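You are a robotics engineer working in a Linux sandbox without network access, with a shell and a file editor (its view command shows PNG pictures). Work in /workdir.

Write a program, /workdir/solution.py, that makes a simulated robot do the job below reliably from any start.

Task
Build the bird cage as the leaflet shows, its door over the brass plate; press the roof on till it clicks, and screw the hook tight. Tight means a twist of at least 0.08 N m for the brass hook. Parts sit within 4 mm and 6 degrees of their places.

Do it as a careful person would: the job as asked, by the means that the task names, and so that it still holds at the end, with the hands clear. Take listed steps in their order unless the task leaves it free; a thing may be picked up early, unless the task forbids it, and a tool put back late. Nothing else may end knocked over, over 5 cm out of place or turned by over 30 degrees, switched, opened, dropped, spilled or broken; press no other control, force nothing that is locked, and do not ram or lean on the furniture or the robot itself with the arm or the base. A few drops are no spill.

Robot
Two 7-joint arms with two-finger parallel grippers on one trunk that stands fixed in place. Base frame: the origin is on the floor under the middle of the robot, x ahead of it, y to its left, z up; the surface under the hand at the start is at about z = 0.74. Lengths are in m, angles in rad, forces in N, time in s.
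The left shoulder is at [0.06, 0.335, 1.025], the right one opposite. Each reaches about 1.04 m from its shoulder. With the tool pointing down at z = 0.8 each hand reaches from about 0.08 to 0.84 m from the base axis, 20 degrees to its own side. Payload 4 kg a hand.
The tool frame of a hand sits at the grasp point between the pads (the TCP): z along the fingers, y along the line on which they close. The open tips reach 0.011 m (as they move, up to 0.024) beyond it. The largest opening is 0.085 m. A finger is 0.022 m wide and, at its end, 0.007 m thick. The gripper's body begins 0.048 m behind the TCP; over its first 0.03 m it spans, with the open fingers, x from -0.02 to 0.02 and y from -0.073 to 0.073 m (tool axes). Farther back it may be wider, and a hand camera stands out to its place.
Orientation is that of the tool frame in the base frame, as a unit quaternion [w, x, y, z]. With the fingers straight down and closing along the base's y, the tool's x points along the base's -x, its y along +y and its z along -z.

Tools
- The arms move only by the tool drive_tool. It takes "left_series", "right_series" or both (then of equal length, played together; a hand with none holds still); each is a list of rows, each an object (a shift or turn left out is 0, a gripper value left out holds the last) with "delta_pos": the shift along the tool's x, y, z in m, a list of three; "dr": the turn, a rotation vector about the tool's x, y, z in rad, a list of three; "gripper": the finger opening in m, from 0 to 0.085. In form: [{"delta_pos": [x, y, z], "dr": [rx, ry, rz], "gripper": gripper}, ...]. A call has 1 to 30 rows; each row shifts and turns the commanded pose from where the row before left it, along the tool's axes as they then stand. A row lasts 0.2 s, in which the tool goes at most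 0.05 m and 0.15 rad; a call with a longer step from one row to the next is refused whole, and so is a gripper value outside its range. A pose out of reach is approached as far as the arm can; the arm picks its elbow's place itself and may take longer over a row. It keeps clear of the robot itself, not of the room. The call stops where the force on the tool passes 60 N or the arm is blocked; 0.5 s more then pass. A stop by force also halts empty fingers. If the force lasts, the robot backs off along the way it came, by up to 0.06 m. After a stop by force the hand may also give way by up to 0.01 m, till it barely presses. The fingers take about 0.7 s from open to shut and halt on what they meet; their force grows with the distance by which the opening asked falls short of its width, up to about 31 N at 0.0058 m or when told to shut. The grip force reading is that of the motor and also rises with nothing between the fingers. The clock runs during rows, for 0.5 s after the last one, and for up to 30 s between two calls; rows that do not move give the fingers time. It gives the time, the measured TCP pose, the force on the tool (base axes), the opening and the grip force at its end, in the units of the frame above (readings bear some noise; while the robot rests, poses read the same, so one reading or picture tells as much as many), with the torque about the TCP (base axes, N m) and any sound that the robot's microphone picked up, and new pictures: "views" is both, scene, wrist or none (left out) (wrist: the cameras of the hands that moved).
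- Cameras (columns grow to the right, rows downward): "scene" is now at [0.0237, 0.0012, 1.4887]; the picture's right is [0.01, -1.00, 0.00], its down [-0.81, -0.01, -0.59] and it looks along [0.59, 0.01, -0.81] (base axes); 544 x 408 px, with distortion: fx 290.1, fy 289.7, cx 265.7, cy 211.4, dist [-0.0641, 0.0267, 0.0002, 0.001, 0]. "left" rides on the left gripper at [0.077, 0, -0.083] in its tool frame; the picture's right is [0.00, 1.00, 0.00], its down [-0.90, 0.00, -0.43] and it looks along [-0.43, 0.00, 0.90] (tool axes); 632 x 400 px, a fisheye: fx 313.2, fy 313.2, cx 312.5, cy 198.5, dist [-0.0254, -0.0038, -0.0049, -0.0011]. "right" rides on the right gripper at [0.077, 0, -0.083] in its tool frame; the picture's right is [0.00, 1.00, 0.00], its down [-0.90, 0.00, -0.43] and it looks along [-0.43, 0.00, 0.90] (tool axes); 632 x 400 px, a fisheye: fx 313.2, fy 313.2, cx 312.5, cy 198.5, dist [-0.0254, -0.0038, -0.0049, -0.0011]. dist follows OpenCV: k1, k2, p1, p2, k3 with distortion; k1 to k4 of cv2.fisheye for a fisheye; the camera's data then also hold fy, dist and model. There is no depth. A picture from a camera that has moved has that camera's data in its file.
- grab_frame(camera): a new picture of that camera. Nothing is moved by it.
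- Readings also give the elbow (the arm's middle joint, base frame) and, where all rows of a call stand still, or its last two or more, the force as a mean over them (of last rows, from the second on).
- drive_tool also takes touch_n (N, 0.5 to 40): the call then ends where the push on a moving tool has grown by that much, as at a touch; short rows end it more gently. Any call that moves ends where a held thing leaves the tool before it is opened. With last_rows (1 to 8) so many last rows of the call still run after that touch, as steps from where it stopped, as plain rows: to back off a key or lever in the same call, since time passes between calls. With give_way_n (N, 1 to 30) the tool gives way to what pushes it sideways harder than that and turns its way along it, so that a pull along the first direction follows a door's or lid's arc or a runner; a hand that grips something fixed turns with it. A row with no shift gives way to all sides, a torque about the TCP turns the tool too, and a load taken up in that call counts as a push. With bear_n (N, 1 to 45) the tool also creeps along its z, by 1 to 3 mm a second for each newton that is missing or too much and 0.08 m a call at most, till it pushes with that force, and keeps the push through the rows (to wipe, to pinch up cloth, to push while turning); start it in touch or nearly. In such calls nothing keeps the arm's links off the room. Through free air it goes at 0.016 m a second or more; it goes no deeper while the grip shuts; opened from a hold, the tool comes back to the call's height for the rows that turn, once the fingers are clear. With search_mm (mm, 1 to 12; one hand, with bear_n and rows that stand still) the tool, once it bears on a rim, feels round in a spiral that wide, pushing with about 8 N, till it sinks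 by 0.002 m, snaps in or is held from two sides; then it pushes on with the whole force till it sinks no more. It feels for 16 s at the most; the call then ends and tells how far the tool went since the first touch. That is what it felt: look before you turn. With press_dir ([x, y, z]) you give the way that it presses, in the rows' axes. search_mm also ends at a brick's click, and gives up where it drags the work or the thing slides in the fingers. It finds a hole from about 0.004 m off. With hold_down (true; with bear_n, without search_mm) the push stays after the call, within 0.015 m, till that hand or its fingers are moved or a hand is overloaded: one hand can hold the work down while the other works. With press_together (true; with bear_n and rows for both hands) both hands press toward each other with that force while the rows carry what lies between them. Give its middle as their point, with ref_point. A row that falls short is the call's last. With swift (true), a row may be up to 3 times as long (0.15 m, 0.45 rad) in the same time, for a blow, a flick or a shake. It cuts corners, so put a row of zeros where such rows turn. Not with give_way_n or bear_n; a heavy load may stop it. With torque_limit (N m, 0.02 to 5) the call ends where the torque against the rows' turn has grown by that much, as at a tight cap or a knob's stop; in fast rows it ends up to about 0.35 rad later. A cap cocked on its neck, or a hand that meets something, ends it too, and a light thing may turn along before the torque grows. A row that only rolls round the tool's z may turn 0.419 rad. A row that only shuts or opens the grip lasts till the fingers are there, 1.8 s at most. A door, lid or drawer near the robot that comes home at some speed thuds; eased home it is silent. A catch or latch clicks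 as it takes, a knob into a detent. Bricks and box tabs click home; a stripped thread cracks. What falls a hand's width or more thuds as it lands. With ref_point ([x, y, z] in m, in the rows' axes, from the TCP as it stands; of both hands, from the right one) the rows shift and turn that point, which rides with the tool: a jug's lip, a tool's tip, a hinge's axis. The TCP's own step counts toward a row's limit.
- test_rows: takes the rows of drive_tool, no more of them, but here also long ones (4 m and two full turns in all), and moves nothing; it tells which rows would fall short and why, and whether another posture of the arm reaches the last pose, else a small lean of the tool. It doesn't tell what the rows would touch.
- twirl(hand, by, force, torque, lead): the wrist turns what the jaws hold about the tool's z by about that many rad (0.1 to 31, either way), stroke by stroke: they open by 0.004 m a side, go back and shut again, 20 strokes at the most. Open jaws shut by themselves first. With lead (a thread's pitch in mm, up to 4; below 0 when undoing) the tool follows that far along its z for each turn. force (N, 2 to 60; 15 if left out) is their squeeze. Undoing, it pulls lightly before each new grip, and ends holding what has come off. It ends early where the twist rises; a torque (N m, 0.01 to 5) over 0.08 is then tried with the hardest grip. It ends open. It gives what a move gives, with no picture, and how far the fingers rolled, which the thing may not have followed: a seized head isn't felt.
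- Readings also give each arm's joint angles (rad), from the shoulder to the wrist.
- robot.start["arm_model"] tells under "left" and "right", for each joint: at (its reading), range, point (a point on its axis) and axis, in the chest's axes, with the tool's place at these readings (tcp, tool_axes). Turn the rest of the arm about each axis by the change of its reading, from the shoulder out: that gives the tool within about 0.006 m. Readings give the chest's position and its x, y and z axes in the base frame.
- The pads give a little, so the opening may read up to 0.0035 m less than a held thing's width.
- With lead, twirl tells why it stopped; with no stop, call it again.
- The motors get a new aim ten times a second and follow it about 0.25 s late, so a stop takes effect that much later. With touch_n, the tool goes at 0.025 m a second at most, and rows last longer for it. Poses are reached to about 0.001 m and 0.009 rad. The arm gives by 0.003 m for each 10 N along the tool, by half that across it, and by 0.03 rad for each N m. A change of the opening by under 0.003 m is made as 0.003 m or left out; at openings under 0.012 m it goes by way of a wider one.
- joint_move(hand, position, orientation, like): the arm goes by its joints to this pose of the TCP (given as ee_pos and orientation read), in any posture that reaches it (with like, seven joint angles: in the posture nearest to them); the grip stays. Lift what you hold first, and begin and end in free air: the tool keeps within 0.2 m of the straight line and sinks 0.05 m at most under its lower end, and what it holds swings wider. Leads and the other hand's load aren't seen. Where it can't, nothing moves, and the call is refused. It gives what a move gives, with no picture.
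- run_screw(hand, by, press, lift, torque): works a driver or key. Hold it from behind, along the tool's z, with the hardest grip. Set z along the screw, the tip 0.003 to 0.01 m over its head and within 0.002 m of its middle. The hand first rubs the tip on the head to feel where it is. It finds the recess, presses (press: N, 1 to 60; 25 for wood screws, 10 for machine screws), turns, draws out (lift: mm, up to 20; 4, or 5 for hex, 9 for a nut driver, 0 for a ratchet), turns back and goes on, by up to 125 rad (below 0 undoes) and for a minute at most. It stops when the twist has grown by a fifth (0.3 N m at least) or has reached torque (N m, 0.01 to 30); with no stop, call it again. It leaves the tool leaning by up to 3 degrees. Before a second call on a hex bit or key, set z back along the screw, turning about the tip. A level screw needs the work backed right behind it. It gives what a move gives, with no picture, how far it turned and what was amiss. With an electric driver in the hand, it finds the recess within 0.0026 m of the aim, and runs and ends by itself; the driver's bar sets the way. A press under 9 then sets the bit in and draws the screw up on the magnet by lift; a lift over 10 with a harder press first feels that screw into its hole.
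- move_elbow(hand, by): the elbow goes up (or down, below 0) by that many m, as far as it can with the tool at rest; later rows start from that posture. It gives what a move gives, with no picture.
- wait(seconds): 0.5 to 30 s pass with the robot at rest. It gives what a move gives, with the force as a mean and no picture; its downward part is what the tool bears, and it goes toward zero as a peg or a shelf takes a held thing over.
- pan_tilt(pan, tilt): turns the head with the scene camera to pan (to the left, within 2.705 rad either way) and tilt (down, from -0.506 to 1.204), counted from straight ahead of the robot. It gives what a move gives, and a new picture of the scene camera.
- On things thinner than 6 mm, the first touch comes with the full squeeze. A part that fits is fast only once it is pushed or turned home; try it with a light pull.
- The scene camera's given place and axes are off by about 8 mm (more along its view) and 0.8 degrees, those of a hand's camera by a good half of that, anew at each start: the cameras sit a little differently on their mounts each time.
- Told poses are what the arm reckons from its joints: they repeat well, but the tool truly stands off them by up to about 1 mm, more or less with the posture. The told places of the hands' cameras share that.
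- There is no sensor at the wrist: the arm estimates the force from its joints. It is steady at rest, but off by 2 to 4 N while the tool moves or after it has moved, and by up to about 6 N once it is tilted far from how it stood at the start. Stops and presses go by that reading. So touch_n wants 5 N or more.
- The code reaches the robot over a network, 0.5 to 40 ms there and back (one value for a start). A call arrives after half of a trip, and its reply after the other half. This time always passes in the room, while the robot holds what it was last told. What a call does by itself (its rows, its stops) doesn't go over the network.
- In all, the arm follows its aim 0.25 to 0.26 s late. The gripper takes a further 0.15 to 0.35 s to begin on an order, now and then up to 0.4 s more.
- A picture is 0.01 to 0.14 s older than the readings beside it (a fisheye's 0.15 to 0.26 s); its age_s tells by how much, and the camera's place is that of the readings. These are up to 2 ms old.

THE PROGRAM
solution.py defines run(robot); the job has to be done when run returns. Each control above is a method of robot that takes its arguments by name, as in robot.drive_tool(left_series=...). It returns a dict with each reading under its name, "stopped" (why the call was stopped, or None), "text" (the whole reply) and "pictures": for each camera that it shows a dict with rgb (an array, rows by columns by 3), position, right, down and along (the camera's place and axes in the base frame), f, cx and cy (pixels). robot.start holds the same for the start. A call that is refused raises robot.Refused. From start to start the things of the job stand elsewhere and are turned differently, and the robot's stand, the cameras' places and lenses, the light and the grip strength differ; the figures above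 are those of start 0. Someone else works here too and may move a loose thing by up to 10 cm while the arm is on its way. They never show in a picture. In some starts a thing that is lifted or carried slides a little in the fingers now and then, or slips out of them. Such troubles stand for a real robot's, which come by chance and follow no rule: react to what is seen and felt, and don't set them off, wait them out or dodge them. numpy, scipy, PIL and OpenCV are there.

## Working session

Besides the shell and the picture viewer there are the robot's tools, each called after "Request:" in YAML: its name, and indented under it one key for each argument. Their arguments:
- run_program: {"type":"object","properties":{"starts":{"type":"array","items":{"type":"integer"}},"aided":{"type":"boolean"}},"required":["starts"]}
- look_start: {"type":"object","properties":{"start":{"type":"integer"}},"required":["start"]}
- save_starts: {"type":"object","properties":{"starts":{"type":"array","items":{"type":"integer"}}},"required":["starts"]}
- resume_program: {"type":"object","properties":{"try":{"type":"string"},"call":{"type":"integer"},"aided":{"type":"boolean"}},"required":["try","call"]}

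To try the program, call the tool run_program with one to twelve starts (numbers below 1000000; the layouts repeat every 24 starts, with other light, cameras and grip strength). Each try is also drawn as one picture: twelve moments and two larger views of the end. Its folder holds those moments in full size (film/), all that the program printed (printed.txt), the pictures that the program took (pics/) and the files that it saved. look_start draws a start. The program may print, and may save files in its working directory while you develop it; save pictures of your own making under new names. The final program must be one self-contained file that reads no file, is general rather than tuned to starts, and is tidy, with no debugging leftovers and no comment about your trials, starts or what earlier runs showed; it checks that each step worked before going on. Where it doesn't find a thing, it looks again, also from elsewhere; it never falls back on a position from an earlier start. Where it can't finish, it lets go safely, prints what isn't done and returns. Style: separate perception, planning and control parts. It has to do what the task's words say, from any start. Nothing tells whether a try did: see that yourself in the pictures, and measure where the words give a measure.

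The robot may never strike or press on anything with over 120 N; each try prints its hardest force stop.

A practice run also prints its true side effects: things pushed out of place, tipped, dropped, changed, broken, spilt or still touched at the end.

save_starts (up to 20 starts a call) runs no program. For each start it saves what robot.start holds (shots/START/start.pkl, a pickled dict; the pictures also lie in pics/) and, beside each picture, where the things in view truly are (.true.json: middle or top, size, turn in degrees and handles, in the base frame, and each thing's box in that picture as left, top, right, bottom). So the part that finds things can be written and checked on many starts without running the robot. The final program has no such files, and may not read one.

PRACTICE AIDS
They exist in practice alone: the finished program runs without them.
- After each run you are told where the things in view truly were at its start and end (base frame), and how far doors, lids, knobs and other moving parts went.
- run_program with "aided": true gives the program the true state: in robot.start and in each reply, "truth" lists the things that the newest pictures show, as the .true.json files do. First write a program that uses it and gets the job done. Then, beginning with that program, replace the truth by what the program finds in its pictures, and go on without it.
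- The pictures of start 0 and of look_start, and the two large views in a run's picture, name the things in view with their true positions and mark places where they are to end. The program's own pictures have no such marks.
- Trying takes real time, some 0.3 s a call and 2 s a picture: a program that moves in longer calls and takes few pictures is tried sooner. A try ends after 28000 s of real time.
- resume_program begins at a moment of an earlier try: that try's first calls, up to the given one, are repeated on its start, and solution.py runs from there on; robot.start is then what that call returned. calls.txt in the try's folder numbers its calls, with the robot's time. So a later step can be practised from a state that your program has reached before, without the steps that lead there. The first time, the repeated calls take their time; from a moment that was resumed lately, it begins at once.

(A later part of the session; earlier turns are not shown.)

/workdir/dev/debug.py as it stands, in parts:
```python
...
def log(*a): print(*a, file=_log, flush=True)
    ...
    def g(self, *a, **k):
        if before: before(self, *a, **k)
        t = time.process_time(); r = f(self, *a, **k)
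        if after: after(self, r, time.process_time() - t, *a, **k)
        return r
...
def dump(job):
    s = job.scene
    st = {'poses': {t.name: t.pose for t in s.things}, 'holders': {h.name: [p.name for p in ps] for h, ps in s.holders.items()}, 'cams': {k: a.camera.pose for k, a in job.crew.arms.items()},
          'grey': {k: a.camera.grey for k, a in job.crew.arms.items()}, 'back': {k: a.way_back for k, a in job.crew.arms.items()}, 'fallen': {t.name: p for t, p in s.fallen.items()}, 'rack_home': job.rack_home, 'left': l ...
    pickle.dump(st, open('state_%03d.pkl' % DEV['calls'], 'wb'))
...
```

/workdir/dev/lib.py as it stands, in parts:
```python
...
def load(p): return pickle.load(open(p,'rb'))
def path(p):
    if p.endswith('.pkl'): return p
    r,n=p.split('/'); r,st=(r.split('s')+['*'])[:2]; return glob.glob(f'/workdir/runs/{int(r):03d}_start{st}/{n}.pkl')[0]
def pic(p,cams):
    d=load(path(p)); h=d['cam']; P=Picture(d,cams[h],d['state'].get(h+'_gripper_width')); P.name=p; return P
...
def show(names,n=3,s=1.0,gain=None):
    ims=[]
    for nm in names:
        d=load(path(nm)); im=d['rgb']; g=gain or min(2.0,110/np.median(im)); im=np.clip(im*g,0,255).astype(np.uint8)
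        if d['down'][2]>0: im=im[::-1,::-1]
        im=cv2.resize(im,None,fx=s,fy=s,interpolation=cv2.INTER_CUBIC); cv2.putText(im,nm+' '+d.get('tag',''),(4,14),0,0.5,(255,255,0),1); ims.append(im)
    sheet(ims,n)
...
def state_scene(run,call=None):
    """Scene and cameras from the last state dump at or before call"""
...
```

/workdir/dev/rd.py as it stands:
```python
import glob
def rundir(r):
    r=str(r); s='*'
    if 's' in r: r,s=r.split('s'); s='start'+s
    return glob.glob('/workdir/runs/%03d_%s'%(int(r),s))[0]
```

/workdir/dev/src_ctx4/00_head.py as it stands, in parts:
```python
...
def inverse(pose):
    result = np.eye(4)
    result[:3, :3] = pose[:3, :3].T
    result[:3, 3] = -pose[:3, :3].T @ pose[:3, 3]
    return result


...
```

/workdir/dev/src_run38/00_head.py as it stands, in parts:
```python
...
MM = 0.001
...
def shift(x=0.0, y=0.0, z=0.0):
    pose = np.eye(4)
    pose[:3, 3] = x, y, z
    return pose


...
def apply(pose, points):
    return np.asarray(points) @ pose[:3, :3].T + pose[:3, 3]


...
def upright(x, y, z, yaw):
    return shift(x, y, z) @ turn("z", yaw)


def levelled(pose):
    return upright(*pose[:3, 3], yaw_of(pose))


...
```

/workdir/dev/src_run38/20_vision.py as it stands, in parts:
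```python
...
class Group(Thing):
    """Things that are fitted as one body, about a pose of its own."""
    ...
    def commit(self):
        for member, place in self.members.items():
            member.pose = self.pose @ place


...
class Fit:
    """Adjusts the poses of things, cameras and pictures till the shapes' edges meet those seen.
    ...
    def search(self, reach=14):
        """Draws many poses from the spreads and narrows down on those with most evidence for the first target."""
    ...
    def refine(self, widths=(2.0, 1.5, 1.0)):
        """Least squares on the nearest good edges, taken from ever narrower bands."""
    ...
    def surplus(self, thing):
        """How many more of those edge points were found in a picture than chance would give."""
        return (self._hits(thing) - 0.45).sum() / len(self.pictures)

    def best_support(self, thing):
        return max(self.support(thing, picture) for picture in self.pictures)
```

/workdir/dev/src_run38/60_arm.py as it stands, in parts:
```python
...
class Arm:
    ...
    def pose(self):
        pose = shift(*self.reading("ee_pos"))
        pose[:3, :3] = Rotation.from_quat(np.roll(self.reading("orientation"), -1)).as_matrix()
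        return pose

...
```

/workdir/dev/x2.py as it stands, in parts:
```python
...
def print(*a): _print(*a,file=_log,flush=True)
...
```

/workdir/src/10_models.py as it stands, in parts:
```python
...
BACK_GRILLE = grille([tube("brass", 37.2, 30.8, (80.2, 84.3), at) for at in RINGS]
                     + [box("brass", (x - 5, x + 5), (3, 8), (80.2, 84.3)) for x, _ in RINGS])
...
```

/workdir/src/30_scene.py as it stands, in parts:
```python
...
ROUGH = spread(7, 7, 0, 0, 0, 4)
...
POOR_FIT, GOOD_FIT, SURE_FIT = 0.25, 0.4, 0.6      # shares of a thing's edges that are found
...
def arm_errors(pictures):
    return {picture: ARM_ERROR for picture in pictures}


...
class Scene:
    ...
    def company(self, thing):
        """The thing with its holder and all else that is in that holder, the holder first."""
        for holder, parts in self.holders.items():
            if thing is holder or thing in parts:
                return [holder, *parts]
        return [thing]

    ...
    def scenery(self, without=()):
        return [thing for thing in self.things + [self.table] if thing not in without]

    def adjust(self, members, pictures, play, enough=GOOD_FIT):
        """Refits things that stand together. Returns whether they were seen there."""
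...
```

View /workdir/pics/v.png

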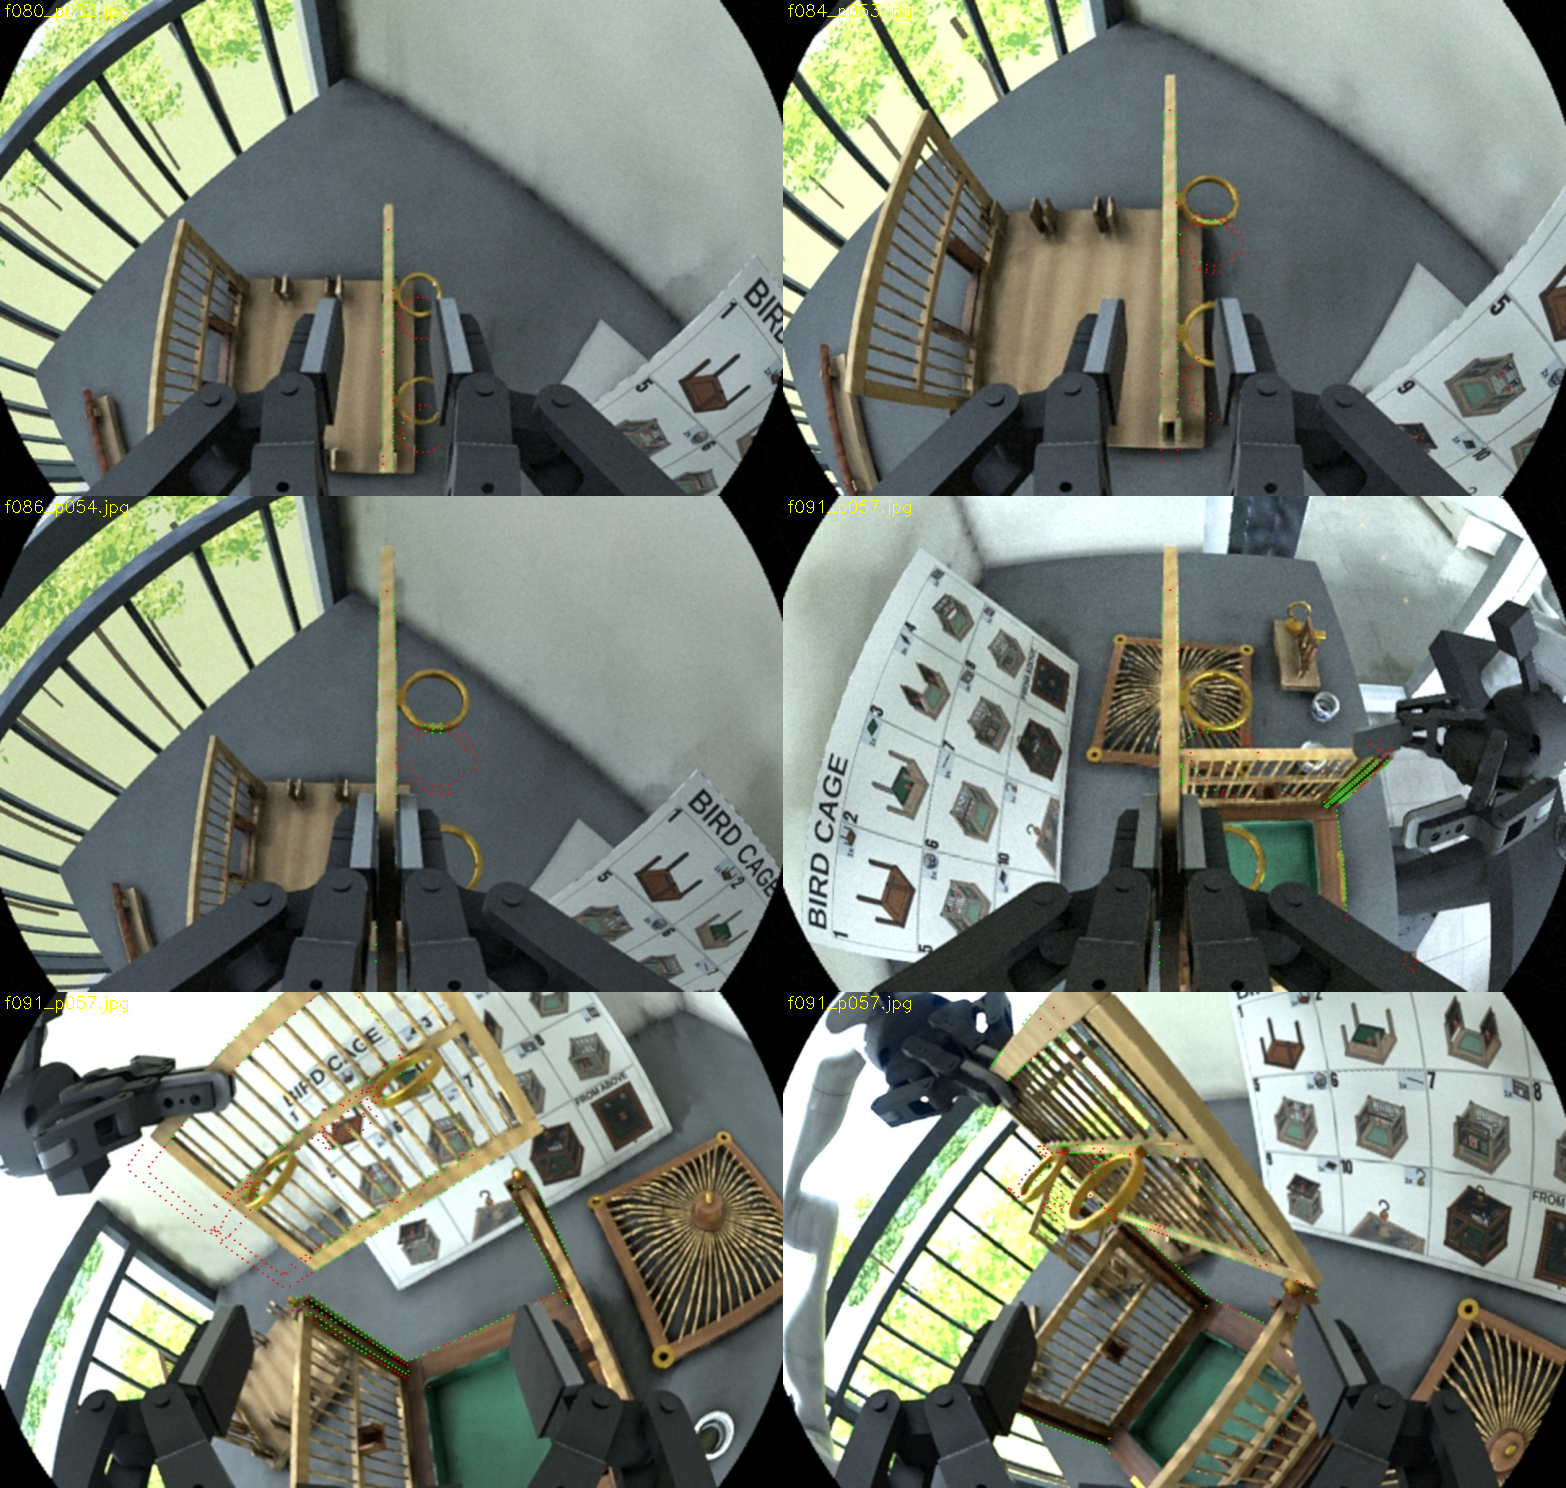

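```bash
cd /workdir/dev && cat > a.py <<'E'
from lib import *
mid=(BACK_GRILLE.low+BACK_GRILLE.high)/2
for st,ps in ((77,range(0,60)),(82,range(0,62))):
  last=None
  for i in ps:
    d=load(path(f'39s{st}/p{i:03d}')); tr=[t for t in d['truth'] if t['name']=='back grille']; rk=[t for t in d['truth'] if t['name']=='grille holder']
    if 'things' not in d or not tr: continue
    P=d['things']['back grille']
    e=((apply(inverse(P),tr[0]['centre'])-mid)/MM).round(0)
    inr=(apply(inverse(upright(*rk[0]['centre'],rk[0]['yaw'])),tr[0]['centre'])/MM).round(0) if rk else None
    if last is None or abs(e-last).max()>1: print(st,i,d['tag'],tr[0]['centre'],tr[0]['yaw'],tr[0].get('tilt'),'err',e,'in rack',inr)
    last=e
E
python3 a.py; sed -n 191,223p ../runs/039_start77/log.txt | sed -E 's/ q \[[^]]*\]//; s/ +/ /g' | cut -c1-170
```

```text
77 0  [0.872, 0.307, 0.832] -79.0 0 err [  872.   212. 20740.] in rack [ 0. 95. 67.]
77 10 run floor pan [0.872, 0.307, 0.832] -79.0 0 err [-0.  2. -0.] in rack [ 0. 95. 67.]
77 22 run first side grille [0.872, 0.307, 0.832] -79.0 0 err [ 1. -0. -0.] in rack [ 0. 95. 67.]
77 37 drag [0.854, 0.228, 0.832] -137.0 0 err [-15.  -1.   0.] in rack [-14.  95.  67.]
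77 38 run second side grille [0.854, 0.228, 0.832] -137.0 0 err [-19.   0.  -0.] in rack [-14.  95.  67.]
77 40 carry_over second side grille [0.854, 0.228, 0.832] -137.0 0 err [-18.  -0.  -0.] in rack [-14.  95.  67.]
77 53 run back grille [0.854, 0.228, 0.832] -137.0 0 err [-22.  -1.  -0.] in rack [-14.  95.  67.]
77 54 carry_over back grille [0.854, 0.228, 1.018] -137.0 0 err [-29.  -1.   0.] in rack [-14.  95. 253.]
77 55 carry_over back grille [0.69, -0.053, 1.019] 90.0 1 err [-34.  -0.   1.] in rack None
82 0  [0.846, 0.273, 0.832] -83.0 0 err [  846.   178. 20740.] in rack [ 1. 95. 67.]
82 10 run floor pan [0.846, 0.273, 0.832] -83.0 0 err [1. 2. 0.] in rack [ 1. 95. 67.]
82 22 run first side grille [0.846, 0.273, 0.832] -83.0 0 err [1. 0. 0.] in rack [ 1. 95. 67.]
82 37 drag [0.83, 0.205, 0.832] -135.0 0 err [-17.   1.   0.] in rack [-16.  96.  67.]
82 39 run second side grille [0.83, 0.205, 0.832] -135.0 0 err [-17.   0.   0.] in rack [-16.  96.  67.]
82 56 run back grille [0.83, 0.205, 0.832] -135.0 0 err [-24.  -0.  -0.] in rack [-16.  96.  67.]
82 57 carry_over back grille [0.831, 0.205, 1.019] -136.0 0 err [-31.  -1.   1.] in rack [-17.  97. 254.]
82 61 insert back grille [0.689, -0.052, 1.009] 90.0 0 err [-33.   0.   0.] in rack [264. 183. 244.]
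== drag (0.7786 0.2894 0.7400 y-79.27 t0.00)
 #141 r drive 5 [0.5682, -0.316, 1.0861] F [-0.2, -0.3, 0.2] [0.11, 0.04, -0.08] w 0.0851 ey -0.38 t 326.3
 #142 r joint 0 [0.3298, -0.3799, 1.1403] F [-0.8, 0.0, -0.8] [0.21, -0.23, 0.04] w 0.0851 ey -0.33 t 331.3
 #143 l drive 3 [0.5904, -0.1148, 1.0296] F [2.4, -0.3, -1.6] [-0.38, 0.07, -0.39] w 0.014 ey 0.09 t 332.4
 #144 l joint 0 [0.696, 0.2738, 1.0302] F [0.4, -1.2, -1.6] [0.09, -0.01, -0.31] w 0.014 ey 0.30 t 336.1
 #145 l drive 1 [0.6961, 0.2736, 1.0301] F [-0.1, -1.2, -1.3] [0.09, -0.06, -0.31] w 0.03 ey 0.30 t 337.2
 #147 p035 left drag
 FIT grille rack:0.85 | grille rack [ 0.9 -1.5 0. 0. 0. 0.1] n 614
 FIT front grille:0.90 | front grille [-0.7 -0.1 0. 0.1 0. -0.2] n 83
 FIT second side grille:0.83 | second side grille [ 0.9 0.1 0. -0.1 0. 0. ] n 284
 FIT back grille:0.88 | back grille [ 0.6 0.2 0. -0.2 0. 0.1] n 282
 FIT grille rack:0.88 | grille rack [0.4 0.1 0. 0. 0. 0.1] n 71
 #148 l drive 2 [0.6943, 0.2733, 0.9572] F [1.4, -0.4, -0.3] [-0.12, 0.15, -0.17] w 0.03 ey 0.30 t 340.4
 #150 p036 left drag
 FIT grille rack:0.90 | grille rack [-0.2 0.4 0. 0. 0. 0.1] n 615
 FIT front grille:0.91 | front grille [ 0.8 -0. 0. -0. 0. 0.1] n 90
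 FIT second side grille:0.83 | second side grille [-0.3 0.1 0. 0.1 0. -0.1] n 273
 FIT back grille:0.91 | back grille [ 0.4 0.1 0. -0. 0. 0.1] n 265
 FIT grille rack:0.90 | grille rack [ 0.1 0. 0. 0. 0. -0.3] n 77
 #151 l drive 1 [0.6946, 0.2733, 0.9476] F [-0.8, -0.7, 0.4] [-0.03, -0.07, -0.01] w 0.03 ey 0.31 t 343.4
 #152 l drive 8 {'touch_n': 9} [0.6948, 0.2727, 0.9068] F [-0.6, 0.0, 1.2] [0.08, -0.15, -0.06] w 0.03 ey 0.31 t 345.5
 #153 l drive 1 [0.6948, 0.2727, 0.907] F [-0.8, 0.2, 1.6] [0.03, -0.17, -0.07] w 0.0056 ey 0.31 t 346.9
 #154 l drive 27 [0.724, 0.353, 0.9073] F [-1.0, -1.7, 1.2] [0.04, -0.04, 0.28] w 0.0059 ey 0.37 t 352.8
 #155 l drive 1 [0.724, 0.353, 0.9074] F [-3.1, -0.3, 0.6] [0.04, -0.35, -0.25] w 0.014 ey 0.37 t 354.4
 #156 l drive 5 [0.7238, 0.3533, 0.9474] F [0.6, -1.9, 0.4] [-0.03, 0.15, -0.3] w 0.014 ey 0.37 t 356.0
 #157 l drive 3 [0.6984, 0.3526, 1.0297] F [0.0, -1.0, 0.7] [-0.13, 0.02, -0.19] w 0.014 ey 0.36 t 357.1
 #159 p037 left drag
 FIT grille rack:0.64 | grille rack [ 1.9 -0.5 0. 0. 0. 1.3] n 591
 FIT front grille:0.83 | front grille [-3.8 -0.1 0. 0.1 0. -0.3] n 76
 FIT second side grille:0.88 | second side grille [-4.4 0.1 0. 0.1 0. 0.1] n 262
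 FIT back grille:0.61 | back grille [ 4.3 0.1 0. 0.1 0. -0. ] n 271
 FIT grille rack:0.91 | grille rack [-0. -0. 0. 0. 0. -0.] n 65
 DRAGGED True (0.7778 0.2886 0.7400 y-137.22 t0.00)
```

```bash
cd /workdir/dev && sed -n 80,140p lib.py; cat pz.py; cat rd.py
```

```text
    for th,b,d in items:
        s=b(**d)
        for t in th: t.shape=s
    if show: print(' '.join(f'{k}={items[i][2][k]:.1f}({s:.1f})' for (i,k),s in zip(keys,sd)),' rms',np.sqrt((wt*m*m).sum()/wt.sum()).round(2))
    return fit.refine((1.0,0.8))
def wireframe(P,things,scenery,centre,size,px=440,gain=None,draw=True,label=''):
    """a zoomed virtual pinhole view at centre (size m wide) with the model's visible edges"""
    eye=P.view[:3,3]; z=unit(np.array(centre)-eye); x=unit(np.cross(z,UP if abs(z[2])<.97 else [1,0,0])); y=np.cross(z,x); D=np.linalg.norm(centre-eye)
    U,V=np.meshgrid(*[(np.arange(px)-px/2)*size/px]*2)
    im=P.sample(P.project(np.array(centre)+U[...,None]*x+V[...,None]*y)[0]); im=np.clip(im*(gain or min(3,115/np.median(im))),0,255).astype(np.uint8)
    for t in things if draw else []:
        s=Shape(t.shape.solids,size/MM/70); pts=apply(t.pose,s.edges(apply(inverse(t.pose),eye))[0]); r=pts-eye
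        uv=np.c_[r@x,r@y]/(r@z)[:,None]*D*px/size+px/2; k=((uv>0)&(uv<px)).all(1); r,uv=r[k],uv[k]
        if not len(r): continue
        dep=first_hits(list({*scenery,t}),eye,unit(r))[0]
        for p in uv[dep>np.linalg.norm(r,axis=1)-0.0004]: cv2.circle(im,(int(p[0]*16),int(p[1]*16)),10,(0,255,255),-1,cv2.LINE_AA,4)
    cv2.putText(im,label or P.name,(4,14),0,0.45,(255,255,0),1)
    return im
def show(names,n=3,s=1.0,gain=None):
    ims=[]
    for nm in names:
        d=load(path(nm)); im=d['rgb']; g=gain or min(2.0,110/np.median(im)); im=np.clip(im*g,0,255).astype(np.uint8)
        if d['down'][2]>0: im=im[::-1,::-1]
        im=cv2.resize(im,None,fx=s,fy=s,interpolation=cv2.INTER_CUBIC); cv2.putText(im,nm+' '+d.get('tag',''),(4,14),0,0.5,(255,255,0),1); ims.append(im)
    sheet(ims,n)
def cams0():
    cams={h:Camera(h) for h in('left','right')}
    cams['left'].pose=twist(spread(2.8,2.2,-1.8,-.48,-.54,0)); cams['right'].pose=twist(spread(-.5,-6,-2.8,-.36,.1,.32)); return cams
def toolpose(nm,h):
    s=load(path(nm))['state']; T=shift(*s[h+'_ee_pos']); T[:3,:3]=Rotation.from_quat(np.roll(s[h+'_orientation'],-1)).as_matrix(); return T
def scene_at(nm,cams=None):
    """Scene with the poses believed when the picture was taken"""
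    s=Scene(); d=load(path(nm))
    for t in s.things: t.pose=d['things'][t.name]
    return s
exec(open('/workdir/dev/truth.py').read())
def by_key(s): return dict(frame=s.frame, pan=s.pan, rack=s.rack, front=s.front, side1=s.sides[0], side2=s.sides[1], back=s.back, cup1=s.cups[0], cup2=s.cups[1], perch=s.perch, pholder=s.perch_holder, door=s.door, dholder=s.door_holder, roof=s.roof, hook=s.hook)
def shot_scene(n):
    W=truth_things(shot_truth(n)); s=Scene()
    for k,t in by_key(s).items(): t.pose=W[k].pose
    return s
def shot_pic(n,h):
    st=load(f'/workdir/shots/{n}/start.pkl'); cam=Camera(h); P=Picture(st['pictures'][h],cam,st.get(h+'_gripper_width')); P.name=f's{n}{h[0]}'
    if h!='scene': Fit([P],[],[],{cam:MOUNT_ERROR},True).search(40).search(24).search(10).refine()
    return P
def material_samples(P,s,out):
    pts=np.vstack([apply(t.pose,t.shape.cloud) for t in s.things]+[np.c_[np.random.rand(3000,2)*(.6,1.1)+(.44,-.57),np.full(3000,.74)]]); eye=P.view[:3,3]
    pts=pts+np.random.randn(*pts.shape)*.004; px,ins=P.project(pts); pts,px=pts[ins],px[ins]; r=unit(pts-eye)
    sc=s.scenery()+([Thing('h',P.pads,P.tool)] if P.pads else [])
    d,m,_=first_hits(sc,eye,r); ok=np.ones(len(r),bool); a=unit(np.cross(r,[.3,.2,1])); b=np.cross(r,a)
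    for v in(a,-a,b,-b): ok&=first_hits(sc,eye,unit(r+v*1.8/313))[1]==m
    T=P.tones(P.sample(px[None])[0])
    for k,i in MATERIAL.items():
        if (ok&(m==i)).sum()>8: out.setdefault(k,[]).append((P.name,T[ok&(m==i)]))
def cams0():
    cams={h:Camera(h) for h in('left','right')}
    for h,p in load('/workdir/dev/cams0.pkl').items(): cams[h].pose=p
    return cams
from rd import rundir
def state_scene(run,call=None):
    """Scene and cameras from the last state dump at or before call"""
"""perch lengthwise test on locate pictures"""
from lib import *
import re
for run in sys.argv[1].split(','):
    L=open(rundir(run)+'/log.txt').read(); i=L.index('== run perch'); names=re.findall(r'#(\d+) (p\d+) \w+ run perch',L[i:])[:2]
    out=[]
    for call,n in names:
        for off in (0,-0.013,0.02,-0.035,0.05):
            s,cams=state_scene(run,int(call)); P=pic(f'{run}/{n}',cams); d=load(path(P.name))
            for t in s.things: t.pose=d['things'][t.name]
            tr=np.array([t['centre'] for t in d['truth'] if t['name']=='wooden perch'][0])
            s.perch.pose=s.perch.pose@shift(x=off)
            ok=s.adjust([s.perch],[P],s.slack[s.perch_holder])
            out.append('%5.1f%s'%(apply(inverse(s.perch.pose),tr)[0]/MM,'' if ok else '!'))
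        out.append('|')
    print(run,*out,flush=True)
import glob
def rundir(r):
    r=str(r); s='*'
    if 's' in r: r,s=r.split('s'); s='start'+s
    return glob.glob('/workdir/runs/%03d_%s'%(int(r),s))[0]
```

```bash
cd /workdir/dev && sed -n 140,160p lib.py; cat > sl.py <<'E'
"""sl.py RUN STARTS: lengthwise profiles of slotted parts in locate pictures -> /tmp/sl_RUN.pkl"""
from lib import *
import re,time
out=[]
for st in sys.argv[2].split(','):
  run=f'{sys.argv[1]}s{st}'; L=open(rundir(run)+'/log.txt').read()
  for call,n,tag in re.findall(r'#(\d+) (p\d+) \w+ (run [a-z ]*grille|drag|run sliding door)',L):
    s,cams=state_scene(run,int(call)); P=pic(f'{run}/{n}',cams); d=load(path(P.name))
    for t in s.things: t.pose=d['things'][t.name]
    holder=s.door_holder if 'door' in tag else s.rack
    parts=[p for p in s.holders[holder] if p is not s.hook and p.pose[2,3]<0.77 and np.linalg.norm((p.pose-holder.pose)[:2,3])<0.12]; s.holders[holder]=parts+[s.hook]*('door' in tag)
    def err(p):
        c=[apply(inverse(p.pose),t['centre'])-p.shape.middle for t in d['truth'] if p.name.endswith(t['name'])]
        return min(c,key=np.linalg.norm)[0] if c else None
    if not parts or any(err(p) is None for p in parts): continue
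    if not s.adjust(s.company(holder),[P],ROUGH,POOR_FIT): continue
    for p in parts: p.pose=p.pose@shift(x=err(p))
    for p in parts:
        keep=p.pose; start=levelled(keep); g=Group([p],start); prof=[]; t0=time.time(); off=np.random.uniform(-4,4)*MM
        for slide in np.arange(-4,5)*0.008+off:
            g.pose=start@shift(x=slide)
            f=Fit([P],[g],s.scenery([p]),{g:s.slack[holder],**arm_errors([P])}).search().refine(); g.commit()
            prof.append((slide/MM,-err(p)/MM,f.surplus(g),f.best_support(g)))
        p.pose=keep; out.append((run,n,tag,p.name,np.array(prof),time.time()-t0))
  pickle.dump(out,open(f'/tmp/sl_{sys.argv[1]}.pkl','wb'))
E
(OMP_NUM_THREADS=1 timeout 560 python3 sl.py 39 77,82,72,73,74,75,76,78,79,80,81,83 &  OMP_NUM_THREADS=1 timeout 560 python3 sl.py 37 48,49,50,51,52,53,54,55,56,57,58,59; wait)
```

```text
    """Scene and cameras from the last state dump at or before call"""
    fs=sorted(glob.glob(rundir(run)+'/state_*.pkl'),key=lambda f:int(f.split('_')[-1][:-4])); fs=[f for f in fs if call is None or int(f.split('_')[-1][:-4])<=call]
    st=load(fs[-1]); s=Scene(); by={t.name:t for t in s.things}
    def orth(p):
        if p is None: return None
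        p=np.array(p); u,_,v=np.linalg.svd(p[:3,:3]); p[:3,:3]=u@v; return p
    for n,p in st['poses'].items(): by[n].pose=orth(p)
    s.holders={by[h]:[by[p] for p in ps] for h,ps in st['holders'].items()}
    cams={h:Camera(h) for h in('left','right')}
    for k,p in st['cams'].items(): cams[k].pose=p
    for k,n in (('left',0),('right',2)):
        if 'grey' in st: cams[k].grey=st['grey'][k]
        else: cams[k].grey=pic(f'{run}/p{n:03d}',cams)._table_grey()
    return s,cams
def xyzyaw(T): return 'None' if T is None else '(%.4f %.4f %.4f y%.2f t%.2f)' % (*T[:3, 3], yaw_of(T), tilt_of(T))
FITS=[]
_ref=Fit.refine
def _r(self,*a,**k):
    r=_ref(self,*a,**k); FITS.append(self); self.poses={t:t.pose for t in self.targets}
    if VERBOSE: print('  FIT',' '.join('%s %s:'%(t.name,xyzyaw(t.pose))+'/'.join('%.2f'%self.support(t,p) for p in self.pictures) for t in self.targets),'n',sum(len(t.points) for t in self.traces))
    return r
```

```bash
cd /workdir/dev && cat > sl2.py <<'E'
import pickle,glob,numpy as np,collections
R=[r for f in glob.glob('/tmp/sl_*.pkl') for r in pickle.load(open(f,'rb'))]
print(len(R),'profiles; mean time',np.mean([r[5] for r in R]))
for pen in (0,1,2,3):
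  print('penalty',pen)
  for key in ('front','first','second','back','door'):
    for own in (True,False):
      rows=[]
      for run,n,tag,name,p,t in R:
        if key not in name or (tag.endswith(name) or (tag=='drag' and key=='front'))!=own: continue
        e=[]
        for c in (4,2,6):   # prior at 0, -16, +16
            sc=p[:,2]-pen*abs(np.arange(9)-c); e.append(p[sc.argmax(),1])
        rows.append([p[4,1]]+e)
      if rows:
        a=abs(np.array(rows)); print('  %-7s own=%d n=%3d'%(key,own,len(a)),'  '.join('>2:%2d >5:%2d max %4.1f |'%((c>2).sum(),(c>5).sum(),c.max()) for c in a.T))
E
python3 sl2.py
```

```text
845 profiles; mean time 0.9843872231139233
penalty 0
  front   own=1 n=191 >2:11 >5: 1 max  5.0 |  >2:26 >5:14 max 33.2 |  >2:26 >5:14 max 33.2 |  >2:26 >5:14 max 33.2 |
  front   own=0 n=150 >2: 6 >5: 0 max  3.1 |  >2: 5 >5: 0 max  3.9 |  >2: 5 >5: 0 max  3.9 |  >2: 5 >5: 0 max  3.9 |
  first   own=1 n= 52 >2: 3 >5: 0 max  3.7 |  >2:10 >5: 3 max 12.3 |  >2:10 >5: 3 max 12.3 |  >2:10 >5: 3 max 12.3 |
  first   own=0 n=  6 >2: 0 >5: 0 max  1.9 |  >2: 0 >5: 0 max  2.0 |  >2: 0 >5: 0 max  2.0 |  >2: 0 >5: 0 max  2.0 |
  second  own=1 n= 48 >2: 2 >5: 0 max  2.5 |  >2: 6 >5: 3 max  9.1 |  >2: 6 >5: 3 max  9.1 |  >2: 6 >5: 3 max  9.1 |
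  second  own=0 n=124 >2:14 >5: 0 max  2.9 |  >2:15 >5: 0 max  2.9 |  >2:15 >5: 0 max  2.9 |  >2:15 >5: 0 max  2.9 |
  back    own=1 n= 50 >2: 0 >5: 0 max  1.6 |  >2: 1 >5: 0 max  2.0 |  >2: 1 >5: 0 max  2.0 |  >2: 1 >5: 0 max  2.0 |
  back    own=0 n=178 >2:27 >5: 0 max  4.7 |  >2:29 >5: 6 max 37.4 |  >2:29 >5: 6 max 37.4 |  >2:29 >5: 6 max 37.4 |
  door    own=1 n= 46 >2: 5 >5: 0 max  2.9 |  >2: 7 >5: 0 max  3.7 |  >2: 7 >5: 0 max  3.7 |  >2: 7 >5: 0 max  3.7 |
penalty 1
  front   own=1 n=191 >2:11 >5: 1 max  5.0 |  >2:19 >5: 9 max 31.9 |  >2:28 >5:16 max 33.2 |  >2:25 >5:13 max 31.9 |
  front   own=0 n=150 >2: 6 >5: 0 max  3.1 |  >2: 6 >5: 0 max  3.1 |  >2: 7 >5: 2 max 15.0 |  >2: 6 >5: 2 max 16.5 |
  first   own=1 n= 52 >2: 3 >5: 0 max  3.7 |  >2: 7 >5: 3 max 12.3 |  >2:11 >5: 4 max 11.3 |  >2:14 >5: 9 max 16.4 |
  first   own=0 n=  6 >2: 0 >5: 0 max  1.9 |  >2: 0 >5: 0 max  1.9 |  >2: 0 >5: 0 max  1.7 |  >2: 0 >5: 0 max  1.3 |
  second  own=1 n= 48 >2: 2 >5: 0 max  2.5 |  >2: 3 >5: 2 max  9.1 |  >2: 6 >5: 2 max  9.1 |  >2: 6 >5: 5 max  9.1 |
  second  own=0 n=124 >2:14 >5: 0 max  2.9 |  >2:15 >5: 0 max  2.9 |  >2:16 >5: 0 max  3.0 |  >2: 9 >5: 0 max  2.9 |
  back    own=1 n= 50 >2: 0 >5: 0 max  1.6 |  >2: 0 >5: 0 max  1.4 |  >2: 0 >5: 0 max  1.5 |  >2: 1 >5: 0 max  2.0 |
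  back    own=0 n=178 >2:27 >5: 0 max  4.7 |  >2:30 >5: 5 max 34.8 |  >2:30 >5: 5 max 34.8 |  >2:24 >5: 6 max 34.8 |
  door    own=1 n= 46 >2: 5 >5: 0 max  2.9 |  >2: 7 >5: 0 max  2.9 |  >2: 7 >5: 0 max  3.7 |  >2: 5 >5: 0 max  2.9 |
penalty 2
  front   own=1 n=191 >2:11 >5: 1 max  5.0 |  >2:14 >5: 6 max 13.9 |  >2:36 >5:22 max 33.2 |  >2:47 >5:36 max 31.9 |
  front   own=0 n=150 >2: 6 >5: 0 max  3.1 |  >2: 5 >5: 0 max  3.1 |  >2:12 >5: 6 max 17.1 |  >2: 9 >5: 5 max 18.7 |
  first   own=1 n= 52 >2: 3 >5: 0 max  3.7 |  >2: 5 >5: 2 max 12.3 |  >2:18 >5:11 max 19.6 |  >2:23 >5:18 max 19.1 |
  first   own=0 n=  6 >2: 0 >5: 0 max  1.9 |  >2: 0 >5: 0 max  1.9 |  >2: 0 >5: 0 max  1.7 |  >2: 0 >5: 0 max  1.3 |
  second  own=1 n= 48 >2: 2 >5: 0 max  2.5 |  >2: 4 >5: 2 max  9.1 |  >2: 8 >5: 3 max  9.1 |  >2: 9 >5: 7 max 14.0 |
  second  own=0 n=124 >2:14 >5: 0 max  2.9 |  >2:15 >5: 0 max  2.9 |  >2:17 >5: 1 max 12.7 |  >2: 9 >5: 0 max  2.9 |
  back    own=1 n= 50 >2: 0 >5: 0 max  1.6 |  >2: 0 >5: 0 max  1.6 |  >2: 0 >5: 0 max  1.5 |  >2: 2 >5: 0 max  2.1 |
  back    own=0 n=178 >2:27 >5: 0 max  4.7 |  >2:30 >5: 4 max 34.8 |  >2:31 >5: 4 max 27.3 |  >2:19 >5: 6 max 34.8 |
  door    own=1 n= 46 >2: 5 >5: 0 max  2.9 |  >2: 6 >5: 0 max  2.9 |  >2: 8 >5: 0 max  3.7 |  >2: 4 >5: 0 max  2.9 |
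penalty 3
  front   own=1 n=191 >2:11 >5: 1 max  5.0 |  >2:12 >5: 5 max 13.9 |  >2:56 >5:43 max 33.2 |  >2:73 >5:61 max 31.9 |
  front   own=0 n=150 >2: 6 >5: 0 max  3.1 |  >2: 6 >5: 0 max  3.1 |  >2:14 >5: 8 max 17.1 |  >2:12 >5: 7 max 22.1 |
  first   own=1 n= 52 >2: 3 >5: 0 max  3.7 |  >2: 5 >5: 2 max 12.3 |  >2:25 >5:18 max 19.6 |  >2:33 >5:28 max 19.7 |
  first   own=0 n=  6 >2: 0 >5: 0 max  1.9 |  >2: 0 >5: 0 max  1.9 |  >2: 0 >5: 0 max  1.7 |  >2: 0 >5: 0 max  1.3 |
  second  own=1 n= 48 >2: 2 >5: 0 max  2.5 |  >2: 4 >5: 2 max  9.1 |  >2:12 >5: 7 max 19.5 |  >2:15 >5:13 max 17.9 |
  second  own=0 n=124 >2:14 >5: 0 max  2.9 |  >2:14 >5: 0 max  2.9 |  >2:17 >5: 1 max 12.7 |  >2:10 >5: 0 max  2.9 |
  back    own=1 n= 50 >2: 0 >5: 0 max  1.6 |  >2: 0 >5: 0 max  1.6 |  >2: 0 >5: 0 max  1.5 |  >2: 2 >5: 0 max  2.1 |
  back    own=0 n=178 >2:27 >5: 0 max  4.7 |  >2:28 >5: 3 max 27.3 |  >2:31 >5: 4 max 27.3 |  >2:17 >5: 6 max 34.8 |
  door    own=1 n= 46 >2: 5 >5: 0 max  2.9 |  >2: 5 >5: 0 max  2.9 |  >2: 9 >5: 0 max  3.7 |  >2: 4 >5: 0 max  2.9 |
```

```bash
cd /workdir/dev && cat > sl2.py <<'E'
import pickle,glob,numpy as np,collections
R=[r for f in glob.glob('/tmp/sl_*.pkl') for r in pickle.load(open(f,'rb'))]
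q=lambda a,ps: ' '.join('%5.1f'%v for v in np.percentile(a,ps)) if len(a) else '-'
for key in ('front','first','second','back','door'):
    for own in (True,False):
      fg,tg,fs,ts=[],[],[],[]
      for run,n,tag,name,p,t in R:
        if key not in name or (tag.endswith(name) or (tag=='drag' and key=='front'))!=own: continue
        wrong=abs(p[:,1])>5
        if wrong.any(): fg.append(p[wrong,2].max()-p[4,2]); fs.append(p[wrong,3].max()-p[4,3])
        if wrong.any() and fg[-1]>6: print('     ',run,n,tag,name,'%.1f'%fg[-1],'sup %.2f'%p[4,3],p[:,2].round(0))
        for c in (2,6):
            if wrong[c] and (~wrong).any(): tg.append(p[~wrong,2].max()-p[c,2])
      if fg: print('%-7s own=%d n=%3d false gain 50/90/99/100:'%(key,own,len(fg)),q(fg,[50,90,99,100]),'| true gain n=%3d 0/10/50/90:'%len(tg),q(tg,[0,10,50,90]))
E
python3 sl2.py
```

```text
      37s55 p086 drag front grille 11.0 sup 0.90 [11.  7. 35. 24. 24. 18. 17. 13.  9.]
      37s55 p147 run front grille front grille 7.8 sup 0.87 [11. 13. 31. 22. 23. 13. 10.  8.  7.]
      39s83 p069 drag front grille 6.9 sup 0.85 [10. 10.  9. 14. 18. 18. 14. 12. 25.]
front   own=1 n=191 false gain 50/90/99/100:  -4.0  -0.1   7.0  11.0 | true gain n=379 0/10/50/90: -11.0   4.2   8.4  15.1
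front   own=0 n=150 false gain 50/90/99/100: -28.8  -8.2  -1.4  -1.0 | true gain n=212 0/10/50/90:   1.0   7.8  33.9  69.3
      37s50 p022 run first side grille first side grille 9.1 sup 0.88 [21. 25. 28. 20. 21. 30. 28. 25. 22.]
      37s57 p023 run first side grille first side grille 11.8 sup 0.83 [ 8.  7. 10. 30. 18. 18. 11. 10.  7.]
first   own=1 n= 52 false gain 50/90/99/100:  -3.6  -0.3  10.4  11.8 | true gain n=104 0/10/50/90:  -6.7   2.4   6.7  10.5
first   own=0 n=  6 false gain 50/90/99/100: -15.6  -7.7  -5.3  -5.1 | true gain n= 10 0/10/50/90:   8.2  10.4  18.2  32.7
      39s78 p041 run second side grille second side grille 7.2 sup 0.88 [ 6.  4.  8.  8. 20. 28. 11.  8.  8.]
second  own=1 n= 48 false gain 50/90/99/100:  -5.2  -1.4   5.7   7.2 | true gain n= 96 0/10/50/90:   1.2   5.0   9.2  13.6
second  own=0 n=124 false gain 50/90/99/100: -20.8  -8.7  -3.4  -2.0 | true gain n=203 0/10/50/90:   2.0  11.9  28.7  47.5
back    own=1 n= 50 false gain 50/90/99/100: -36.8 -25.0 -20.3 -19.8 | true gain n= 67 0/10/50/90:  22.4  29.2  43.0  52.4
      39s82 p173 drag back grille 13.7 sup 0.12 [-43. -42. -48. -54. -55. -55. -63. -64. -64.]
      39s82 p174 drag back grille 10.4 sup 0.14 [-70. -68. -70. -66. -67. -67. -65. -62. -57.]
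      39s82 p177 drag back grille 22.8 sup 0.13 [-61. -66. -67. -64. -74. -68. -65. -51. -58.]
      39s82 p178 drag back grille 26.7 sup 0.08 [-57. -57. -59. -61. -72. -61. -58. -49. -46.]
back    own=0 n=178 false gain 50/90/99/100: -35.5 -19.2  15.7  26.7 | true gain n=271 0/10/50/90: -13.9  22.8  43.9  65.8
door    own=1 n= 46 false gain 50/90/99/100: -38.8 -31.3 -24.6 -20.9 | true gain n= 92 0/10/50/90:  23.3  37.6  46.8  55.4
```

```bash
cd /workdir && for s in 77 82; do echo "--- $s"; grep -nE "HOLD|TROUBLE|LOWERED|== |FALLEN|FIND grille" runs/039_start$s/log.txt | awk '/run back/{s=1} s' | cut -c1-120 | awk -F: '{ $1=""; print}' | tr -s ' ' | awk 'NR<0 || !/HOLD/ || NR%3==0' | paste -sd'|' | cut -c1-2600; done; awk '/== put_back/{s=1} s' runs/039_start82/log.txt | sed -E 's/ q \[[^]]*\]//; s/ +/ /g' | cut -c1-170 | head -24
```

```text
--- 77
 == run back grille left cost 5.7 | == lift back grille | == carry_over back grille | HOLD [-2.4 0.1 -3.1 0.1 -0.1 -0. ] 5.1s| == insert back grille | HOLD [-2.6 -0.2 -3.5 -0.2 0.6 -0.1] 5.2s| LOWERED False [ -0.16 0.28 145.83 0.16 0.02 0.06]| HOLD [-6.4 -0. -0.8 0.2 11.4 0.7] 5.4s| LOWERED False [ -0.49 -0.25 150.96 -0.18 -0.18 -0.06]| HOLD [-12.2 -0.4 2.4 0.3 25.3 0.8] 5.7s| LOWERED False [ -8.03 4.03 145.05 -1.26 3.65 0.59]| HOLD [-11.6 -0.2 3.6 -0.1 26.2 0.2] 5.5s| LOWERED False [ -2.96 4.55 146.92 -1.49 2.3 0.88]| HOLD [-12.5 -0.2 3.5 -0.6 26.2 -0.1] 6.2s| LOWERED False [ -0.72 5.53 147.75 -1.61 1.5 1. ]| HOLD [-12.5 -0.6 3.8 -0.5 27.1 0. ] 5.9s| LOWERED False [ -0.38 5.09 147.97 -2.38 1.65 0.95]| HOLD [-12.3 -0.2 3.5 -0.2 27.3 0.4] 5.3s| LOWERED False [ 0.17 6.17 148.42 -2.54 1.57 0.94]| HOLD [-12.4 -0.1 3.7 -0.2 27.5 0.3] 5.6s| LOWERED False [ 2.62 4.99 148.33 -2.54 1.15 0.96]| HOLD [-12.4 -0.2 3.6 -0.5 27.8 0.2] 5.5s|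 LOWERED False [ 1.75 5.19 148.72 -2.51 1.02 0.94]| HOLD [-12.5 -0.6 3.8 -0.7 28.2 0. ] 5.4s| LOWERED False [ 0.44 5.77 147.78 -2.73 1.84 1.04]| HOLD [-12.6 -0.1 4.1 -0.4 28.8 0.2] 5.3s| LOWERED False [ -0.04 5.34 147.69 -2.9 1.9 0.85]| HOLD [-12.6 -0.2 3.7 -0.3 29.1 0.4] 5.3s| LOWERED False [ 0.43 5.53 147.36 -2.88 2.14 1.17]| TROUBLE the back grille does not go in #599| == put_back back grille | == find_again| FIND grille rack 3 (0.7789 0.2900 0.7400 y-137.53 t0.00) 5.8s| == run back grille left cost 5.5 | == lift back grille | == carry_over back grille | HOLD [-0.1 -0.2 -0.4 -0.1 -0. 0. ] 0.6s| == insert back grille | HOLD [-0.6 -0.2 -0.3 -0.1 0.1 -0.1] 5.2s| LOWERED False [ -0.2 -0.12 146.69 0. 0.12 0.05]| HOLD [-4.7 -0.1 1.4 0.4 13.9 1. ] 5.2s| LOWERED False [ 2. -0.76 144.36 0.01 0.41 0.22]| HOLD [-8.2 -0. 3.7 0.1 24.3 0.5] 5.3s| LOWERED False [-4.86 -0.26 85.12 -1.38 4.22 0.94]| HOLD [-7.3 -0.6 4.8 -0.1 26.6 1.3] 5.3s| TROUBLE the back grille is not seen in the hand #766| == put_back back grille | == find_again| FIND grille rack 2 (0.7787 0.2893 0.7400 y-137.28 t0.00) 5.7s| FIND grille rack 2 (0.7787 0.2894 0.7400 y-137.32 t0.00) 7.7s| == look_about [0.82 0.23 0.78]| FALLEN back grille False [0.782, 0.271, 0.784] (0.7330 0.3242 0.7581 y43.32 t85.36) back grille 39.6s| FIND grille rack 2 (0.7800 0.2888 0.7400 y-137.30 t0.00) 6.6s| == look_about [0.82 0.23 0.78]| FALLEN back grille False [0.78, 0.272, 0.774] (0.7328 0.3285 0.7953 y-139.53 t90.53) back grille 42.4s| TROUBLE the back grille is not found #921| == drag (0.7800 0.2888 0.7400 y-137.30 t0.00)
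--- 82
 == run back grille left cost 5.6 | == lift back grille | == carry_over back grille | == insert back grille | HOLD [-2.2 -0. -1.7 -0.3 2. -0.3] 5.1s| LOWERED False [ 0.11 0.2 146.97 -0.1 0.11 -0.03]| HOLD [-6.1 -0.2 0.6 0.3 13.3 1.1] 5.2s| LOWERED False [ 0.53 0.92 146.74 -0.01 0.34 -0.08]| HOLD [-21.3 0.1 -2.8 0.6 23.2 0.7] 5.9s| LOWERED False [ 1.6 1.58 102.74 -1.54 4.74 0.93]| HOLD [-19.5 -0.2 -2.7 1.5 25.8 1.5] 5.7s| LOWERED False [ -1.71 3.08 129.34 -3.07 3.04 1.34]| HOLD [-19.6 -0.5 -4.5 1.5 26.5 1.8] 5.9s| LOWERED False [ 1.16 4.9 122.94 -3.65 2.46 1.07]| HOLD [-16.7 -0.6 -4.3 2.5 27.6 2.4] 5.8s| LOWERED False [ -6.14 5.1 128.09 -4.16 4.65 1.79]| HOLD [-26.2 -1.1 -3.4 3.8 30.1 2.9] 5.1s| LOWERED False [ 4.31 3.95 117.89 -5.69 5.11 1.94]| HOLD [-26.6 -0.6 -2.7 3.9 31.8 2.9] 5.3s| LOWERED False [ 0.28 6.58 115.79 -5.69 7.22 1.56]| HOLD [-31.1 -1.1 -2.4 2.7 34.9 3.2] 5.2s| LOWERED False [ 1.13 11.29 117.39 -4.93 6.49 2.29]| TROUBLE the back grille is not seen in the hand #529| == put_back back grille | == find_again| FIND grille rack 2 (0.7514 0.2649 0.7400 y-135.99 t0.00) 5.8s| FIND grille rack 2 (0.7508 0.2639 0.7400 y-135.96 t0.00) 7.4s| == look_about [0.79 0.2 0.78]| FALLEN back grille False [0.753, 0.252, 0.772] (0.7029 0.3055 0.7939 y-136.71 t90.82) back grille 40.4s| FIND grille rack 2 (0.7520 0.2634 0.7400 y-136.00 t0.00) 6.0s| == look_about [0.79 0.2 0.78]| FALLEN back grille False [0.747, 0.258, 0.8] (0.6990 0.3094 0.7681 y42.21 t80.89) back grille 41.2s| TROUBLE the back grille is not found #697| == drag (0.7520 0.2634 0.7400 y-136.00 t0.00)| == drag (0.7448 0.2697 0.7400 y-107.49 t0.00)
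== put_back back grille 
 #530 l drive 3 [0.6846, -0.0101, 1.0842] F [0.0, -0.6, 0.3] [0.15, 0.24, 0.01] w 0.006 ey 0.20 t 1009.0
 >> left hand out of reach, approached as far as the arm can: row 2 (row 2: joint 4 at its end (1 is at the shoulder); short by 0.006 m and 0.0 rad)
 #531 l drive 24 [0.7706, 0.1579, 1.0947] F [-0.2, 0.8, -1.0] [0.07, 0.17, -0.27] w 0.006 ey 0.23 t 1013.0
 >> left hand out of reach, approached as far as the arm can: row 17 (row 17: joint 4 at its end (1 is at the shoulder); short by 0.005 m and 0.052 rad)
 #532 l drive 8 [0.8013, 0.2105, 0.9606] F [2.3, 2.9, 1.3] [-0.13, 0.5, -0.04] w 0.006 ey 0.21 t 1015.2
 #533 l drive 30 {'touch_n': 6} [0.8007, 0.2097, 0.9256] F [-0.8, -0.1, 0.7] [0.29, 0.07, -0.04] w 0.006 ey 0.18 t 1021.2
 >> stopped in row 28 (left hand): the force on the tool changed by as much as was asked; the commanded pose now lies on the row's line, as far along as the tool got
 #534 l drive 4 [0.8022, 0.2093, 0.9614] F [-0.2, 0.2, 0.6] [0.2, 0.19, -0.19] w 0.006 ey 0.21 t 1022.6
 #535 l drive 30 {'touch_n': 6} [0.8014, 0.2078, 0.9252] F [0.5, -0.8, 1.8] [0.13, 0.5, 0.01] w 0.006 ey 0.18 t 1029.0
 >> stopped in row 30 (left hand): the force on the tool changed by as much as was asked; the commanded pose now lies on the row's line, as far along as the tool got
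 #536 l drive 4 [0.8012, 0.21, 0.9612] F [1.7, 2.1, 2.6] [-0.17, 0.44, -0.13] w 0.006 ey 0.20 t 1030.3
 #537 l drive 30 {'touch_n': 6} [0.8004, 0.2087, 0.9249] F [-0.5, 0.3, 0.2] [0.04, 0.15, 0.02] w 0.006 ey 0.18 t 1036.8
 >> stopped in row 30 (left hand): the force on the tool changed by as much as was asked; the commanded pose now lies on the row's line, as far along as the tool got
 #538 l drive 4 [0.8025, 0.2069, 0.9606] F [0.1, 0.1, 0.1] [0.21, 0.16, -0.08] w 0.006 ey 0.21 t 1038.2
 #539 l drive 30 {'touch_n': 6} [0.8017, 0.2061, 0.9248] F [0.2, 1.2, 0.7] [0.04, 0.29, -0.15] w 0.006 ey 0.18 t 1044.7
 >> stopped in row 30 (left hand): the force on the tool changed by as much as was asked; the commanded pose now lies on the row's line, as far along as the tool got
 #540 l drive 4 [0.8006, 0.2087, 0.9607] F [1.2, 3.5, -0.1] [-0.22, 0.45, -0.15] w 0.006 ey 0.21 t 1046.0
 #541 l drive 30 {'touch_n': 6} [0.7994, 0.2076, 0.9241] F [1.2, 0.1, 0.0] [0.18, 0.4, -0.07] w 0.006 ey 0.17 t 1052.3
 >> stopped in row 29 (left hand): the force on the tool changed by as much as was asked; the commanded pose now lies on the row's line, as far along as the tool got
 #542 l drive 4 [0.8025, 0.2061, 0.961] F [0.6, 0.0, 0.2] [0.21, 0.5, -0.06] w 0.006 ey 0.21 t 1053.7
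 #543 l drive 30 {'touch_n': 6} [0.8028, 0.2045, 0.9243] F [0.5, 1.0, 1.3] [0.08, 0.32, -0.06] w 0.006 ey 0.17 t 1060.2
 >> stopped in row 29 (left hand): the force on the tool changed by as much as was asked; the commanded pose now lies on the row's line, as far along as the tool got
 #544 l drive 4 [0.7994, 0.2089, 0.9612] F [1.6, 1.8, -0.1] [0.01, 0.37, -0.14] w 0.006 ey 0.20 t 1061.5
```

```bash
cd /workdir/dev && for s in 77 82; do grep -E " p[0-9]+ .*(about|again)" ../runs/039_start$s/log.txt | awk '{print $2,$3,$4}' | paste -sd' ' | cut -c1-700; done; cat > a.py <<'E'
from lib import *
import re
ims=[]
for st in (77,82):
    L=open(rundir(f'39s{st}')+'/log.txt').read(); ns=re.findall(r'(p\d+) left about',L)[:4]
    d=load(path(f'39s{st}/{ns[0]}')); print([(t['name'],t['centre'],t['yaw'],t.get('tilt')) for t in d['truth'] if t['name'] in('back grille','grille holder')])
    ims+=[f'39s{st}/{n}' for n in ns[:3]]
show(ims,3,0.8)
E
python3 a.py
```

```text
p169 left again p170 left again p171 right again p172 right again p215 left again p216 left again p217 right again p218 right again p219 left again p220 left again p221 right again p222 right again p223 left about p224 left about p225 left about p226 left about p227 right about p228 right about p229 right about p230 right about p231 left about p232 left about p233 right about p234 right about p235 left about p236 left about p237 left about p238 left about p239 right about p240 right about p241 right about p242 right about
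p145 left again p146 left again p147 right again p148 right again p149 left again p150 left again p151 right again p152 right again p153 left about p154 left about p155 left about p156 left about p157 right about p158 right about p159 right about p160 right about p161 left about p162 left about p163 right about p164 right about p165 left about p166 left about p167 left about p168 left about p169 right about p170 right about p171 right about p172 right about
[('back grille', [0.921, 0.284, 0.831], -137.0, 4), ('grille holder', [0.779, 0.288, 0.765], -137.0, 0)]
[('back grille', [0.851, 0.251, 0.859], -133.0, 23), ('grille holder', [0.752, 0.263, 0.765], -136.0, 0)]
```

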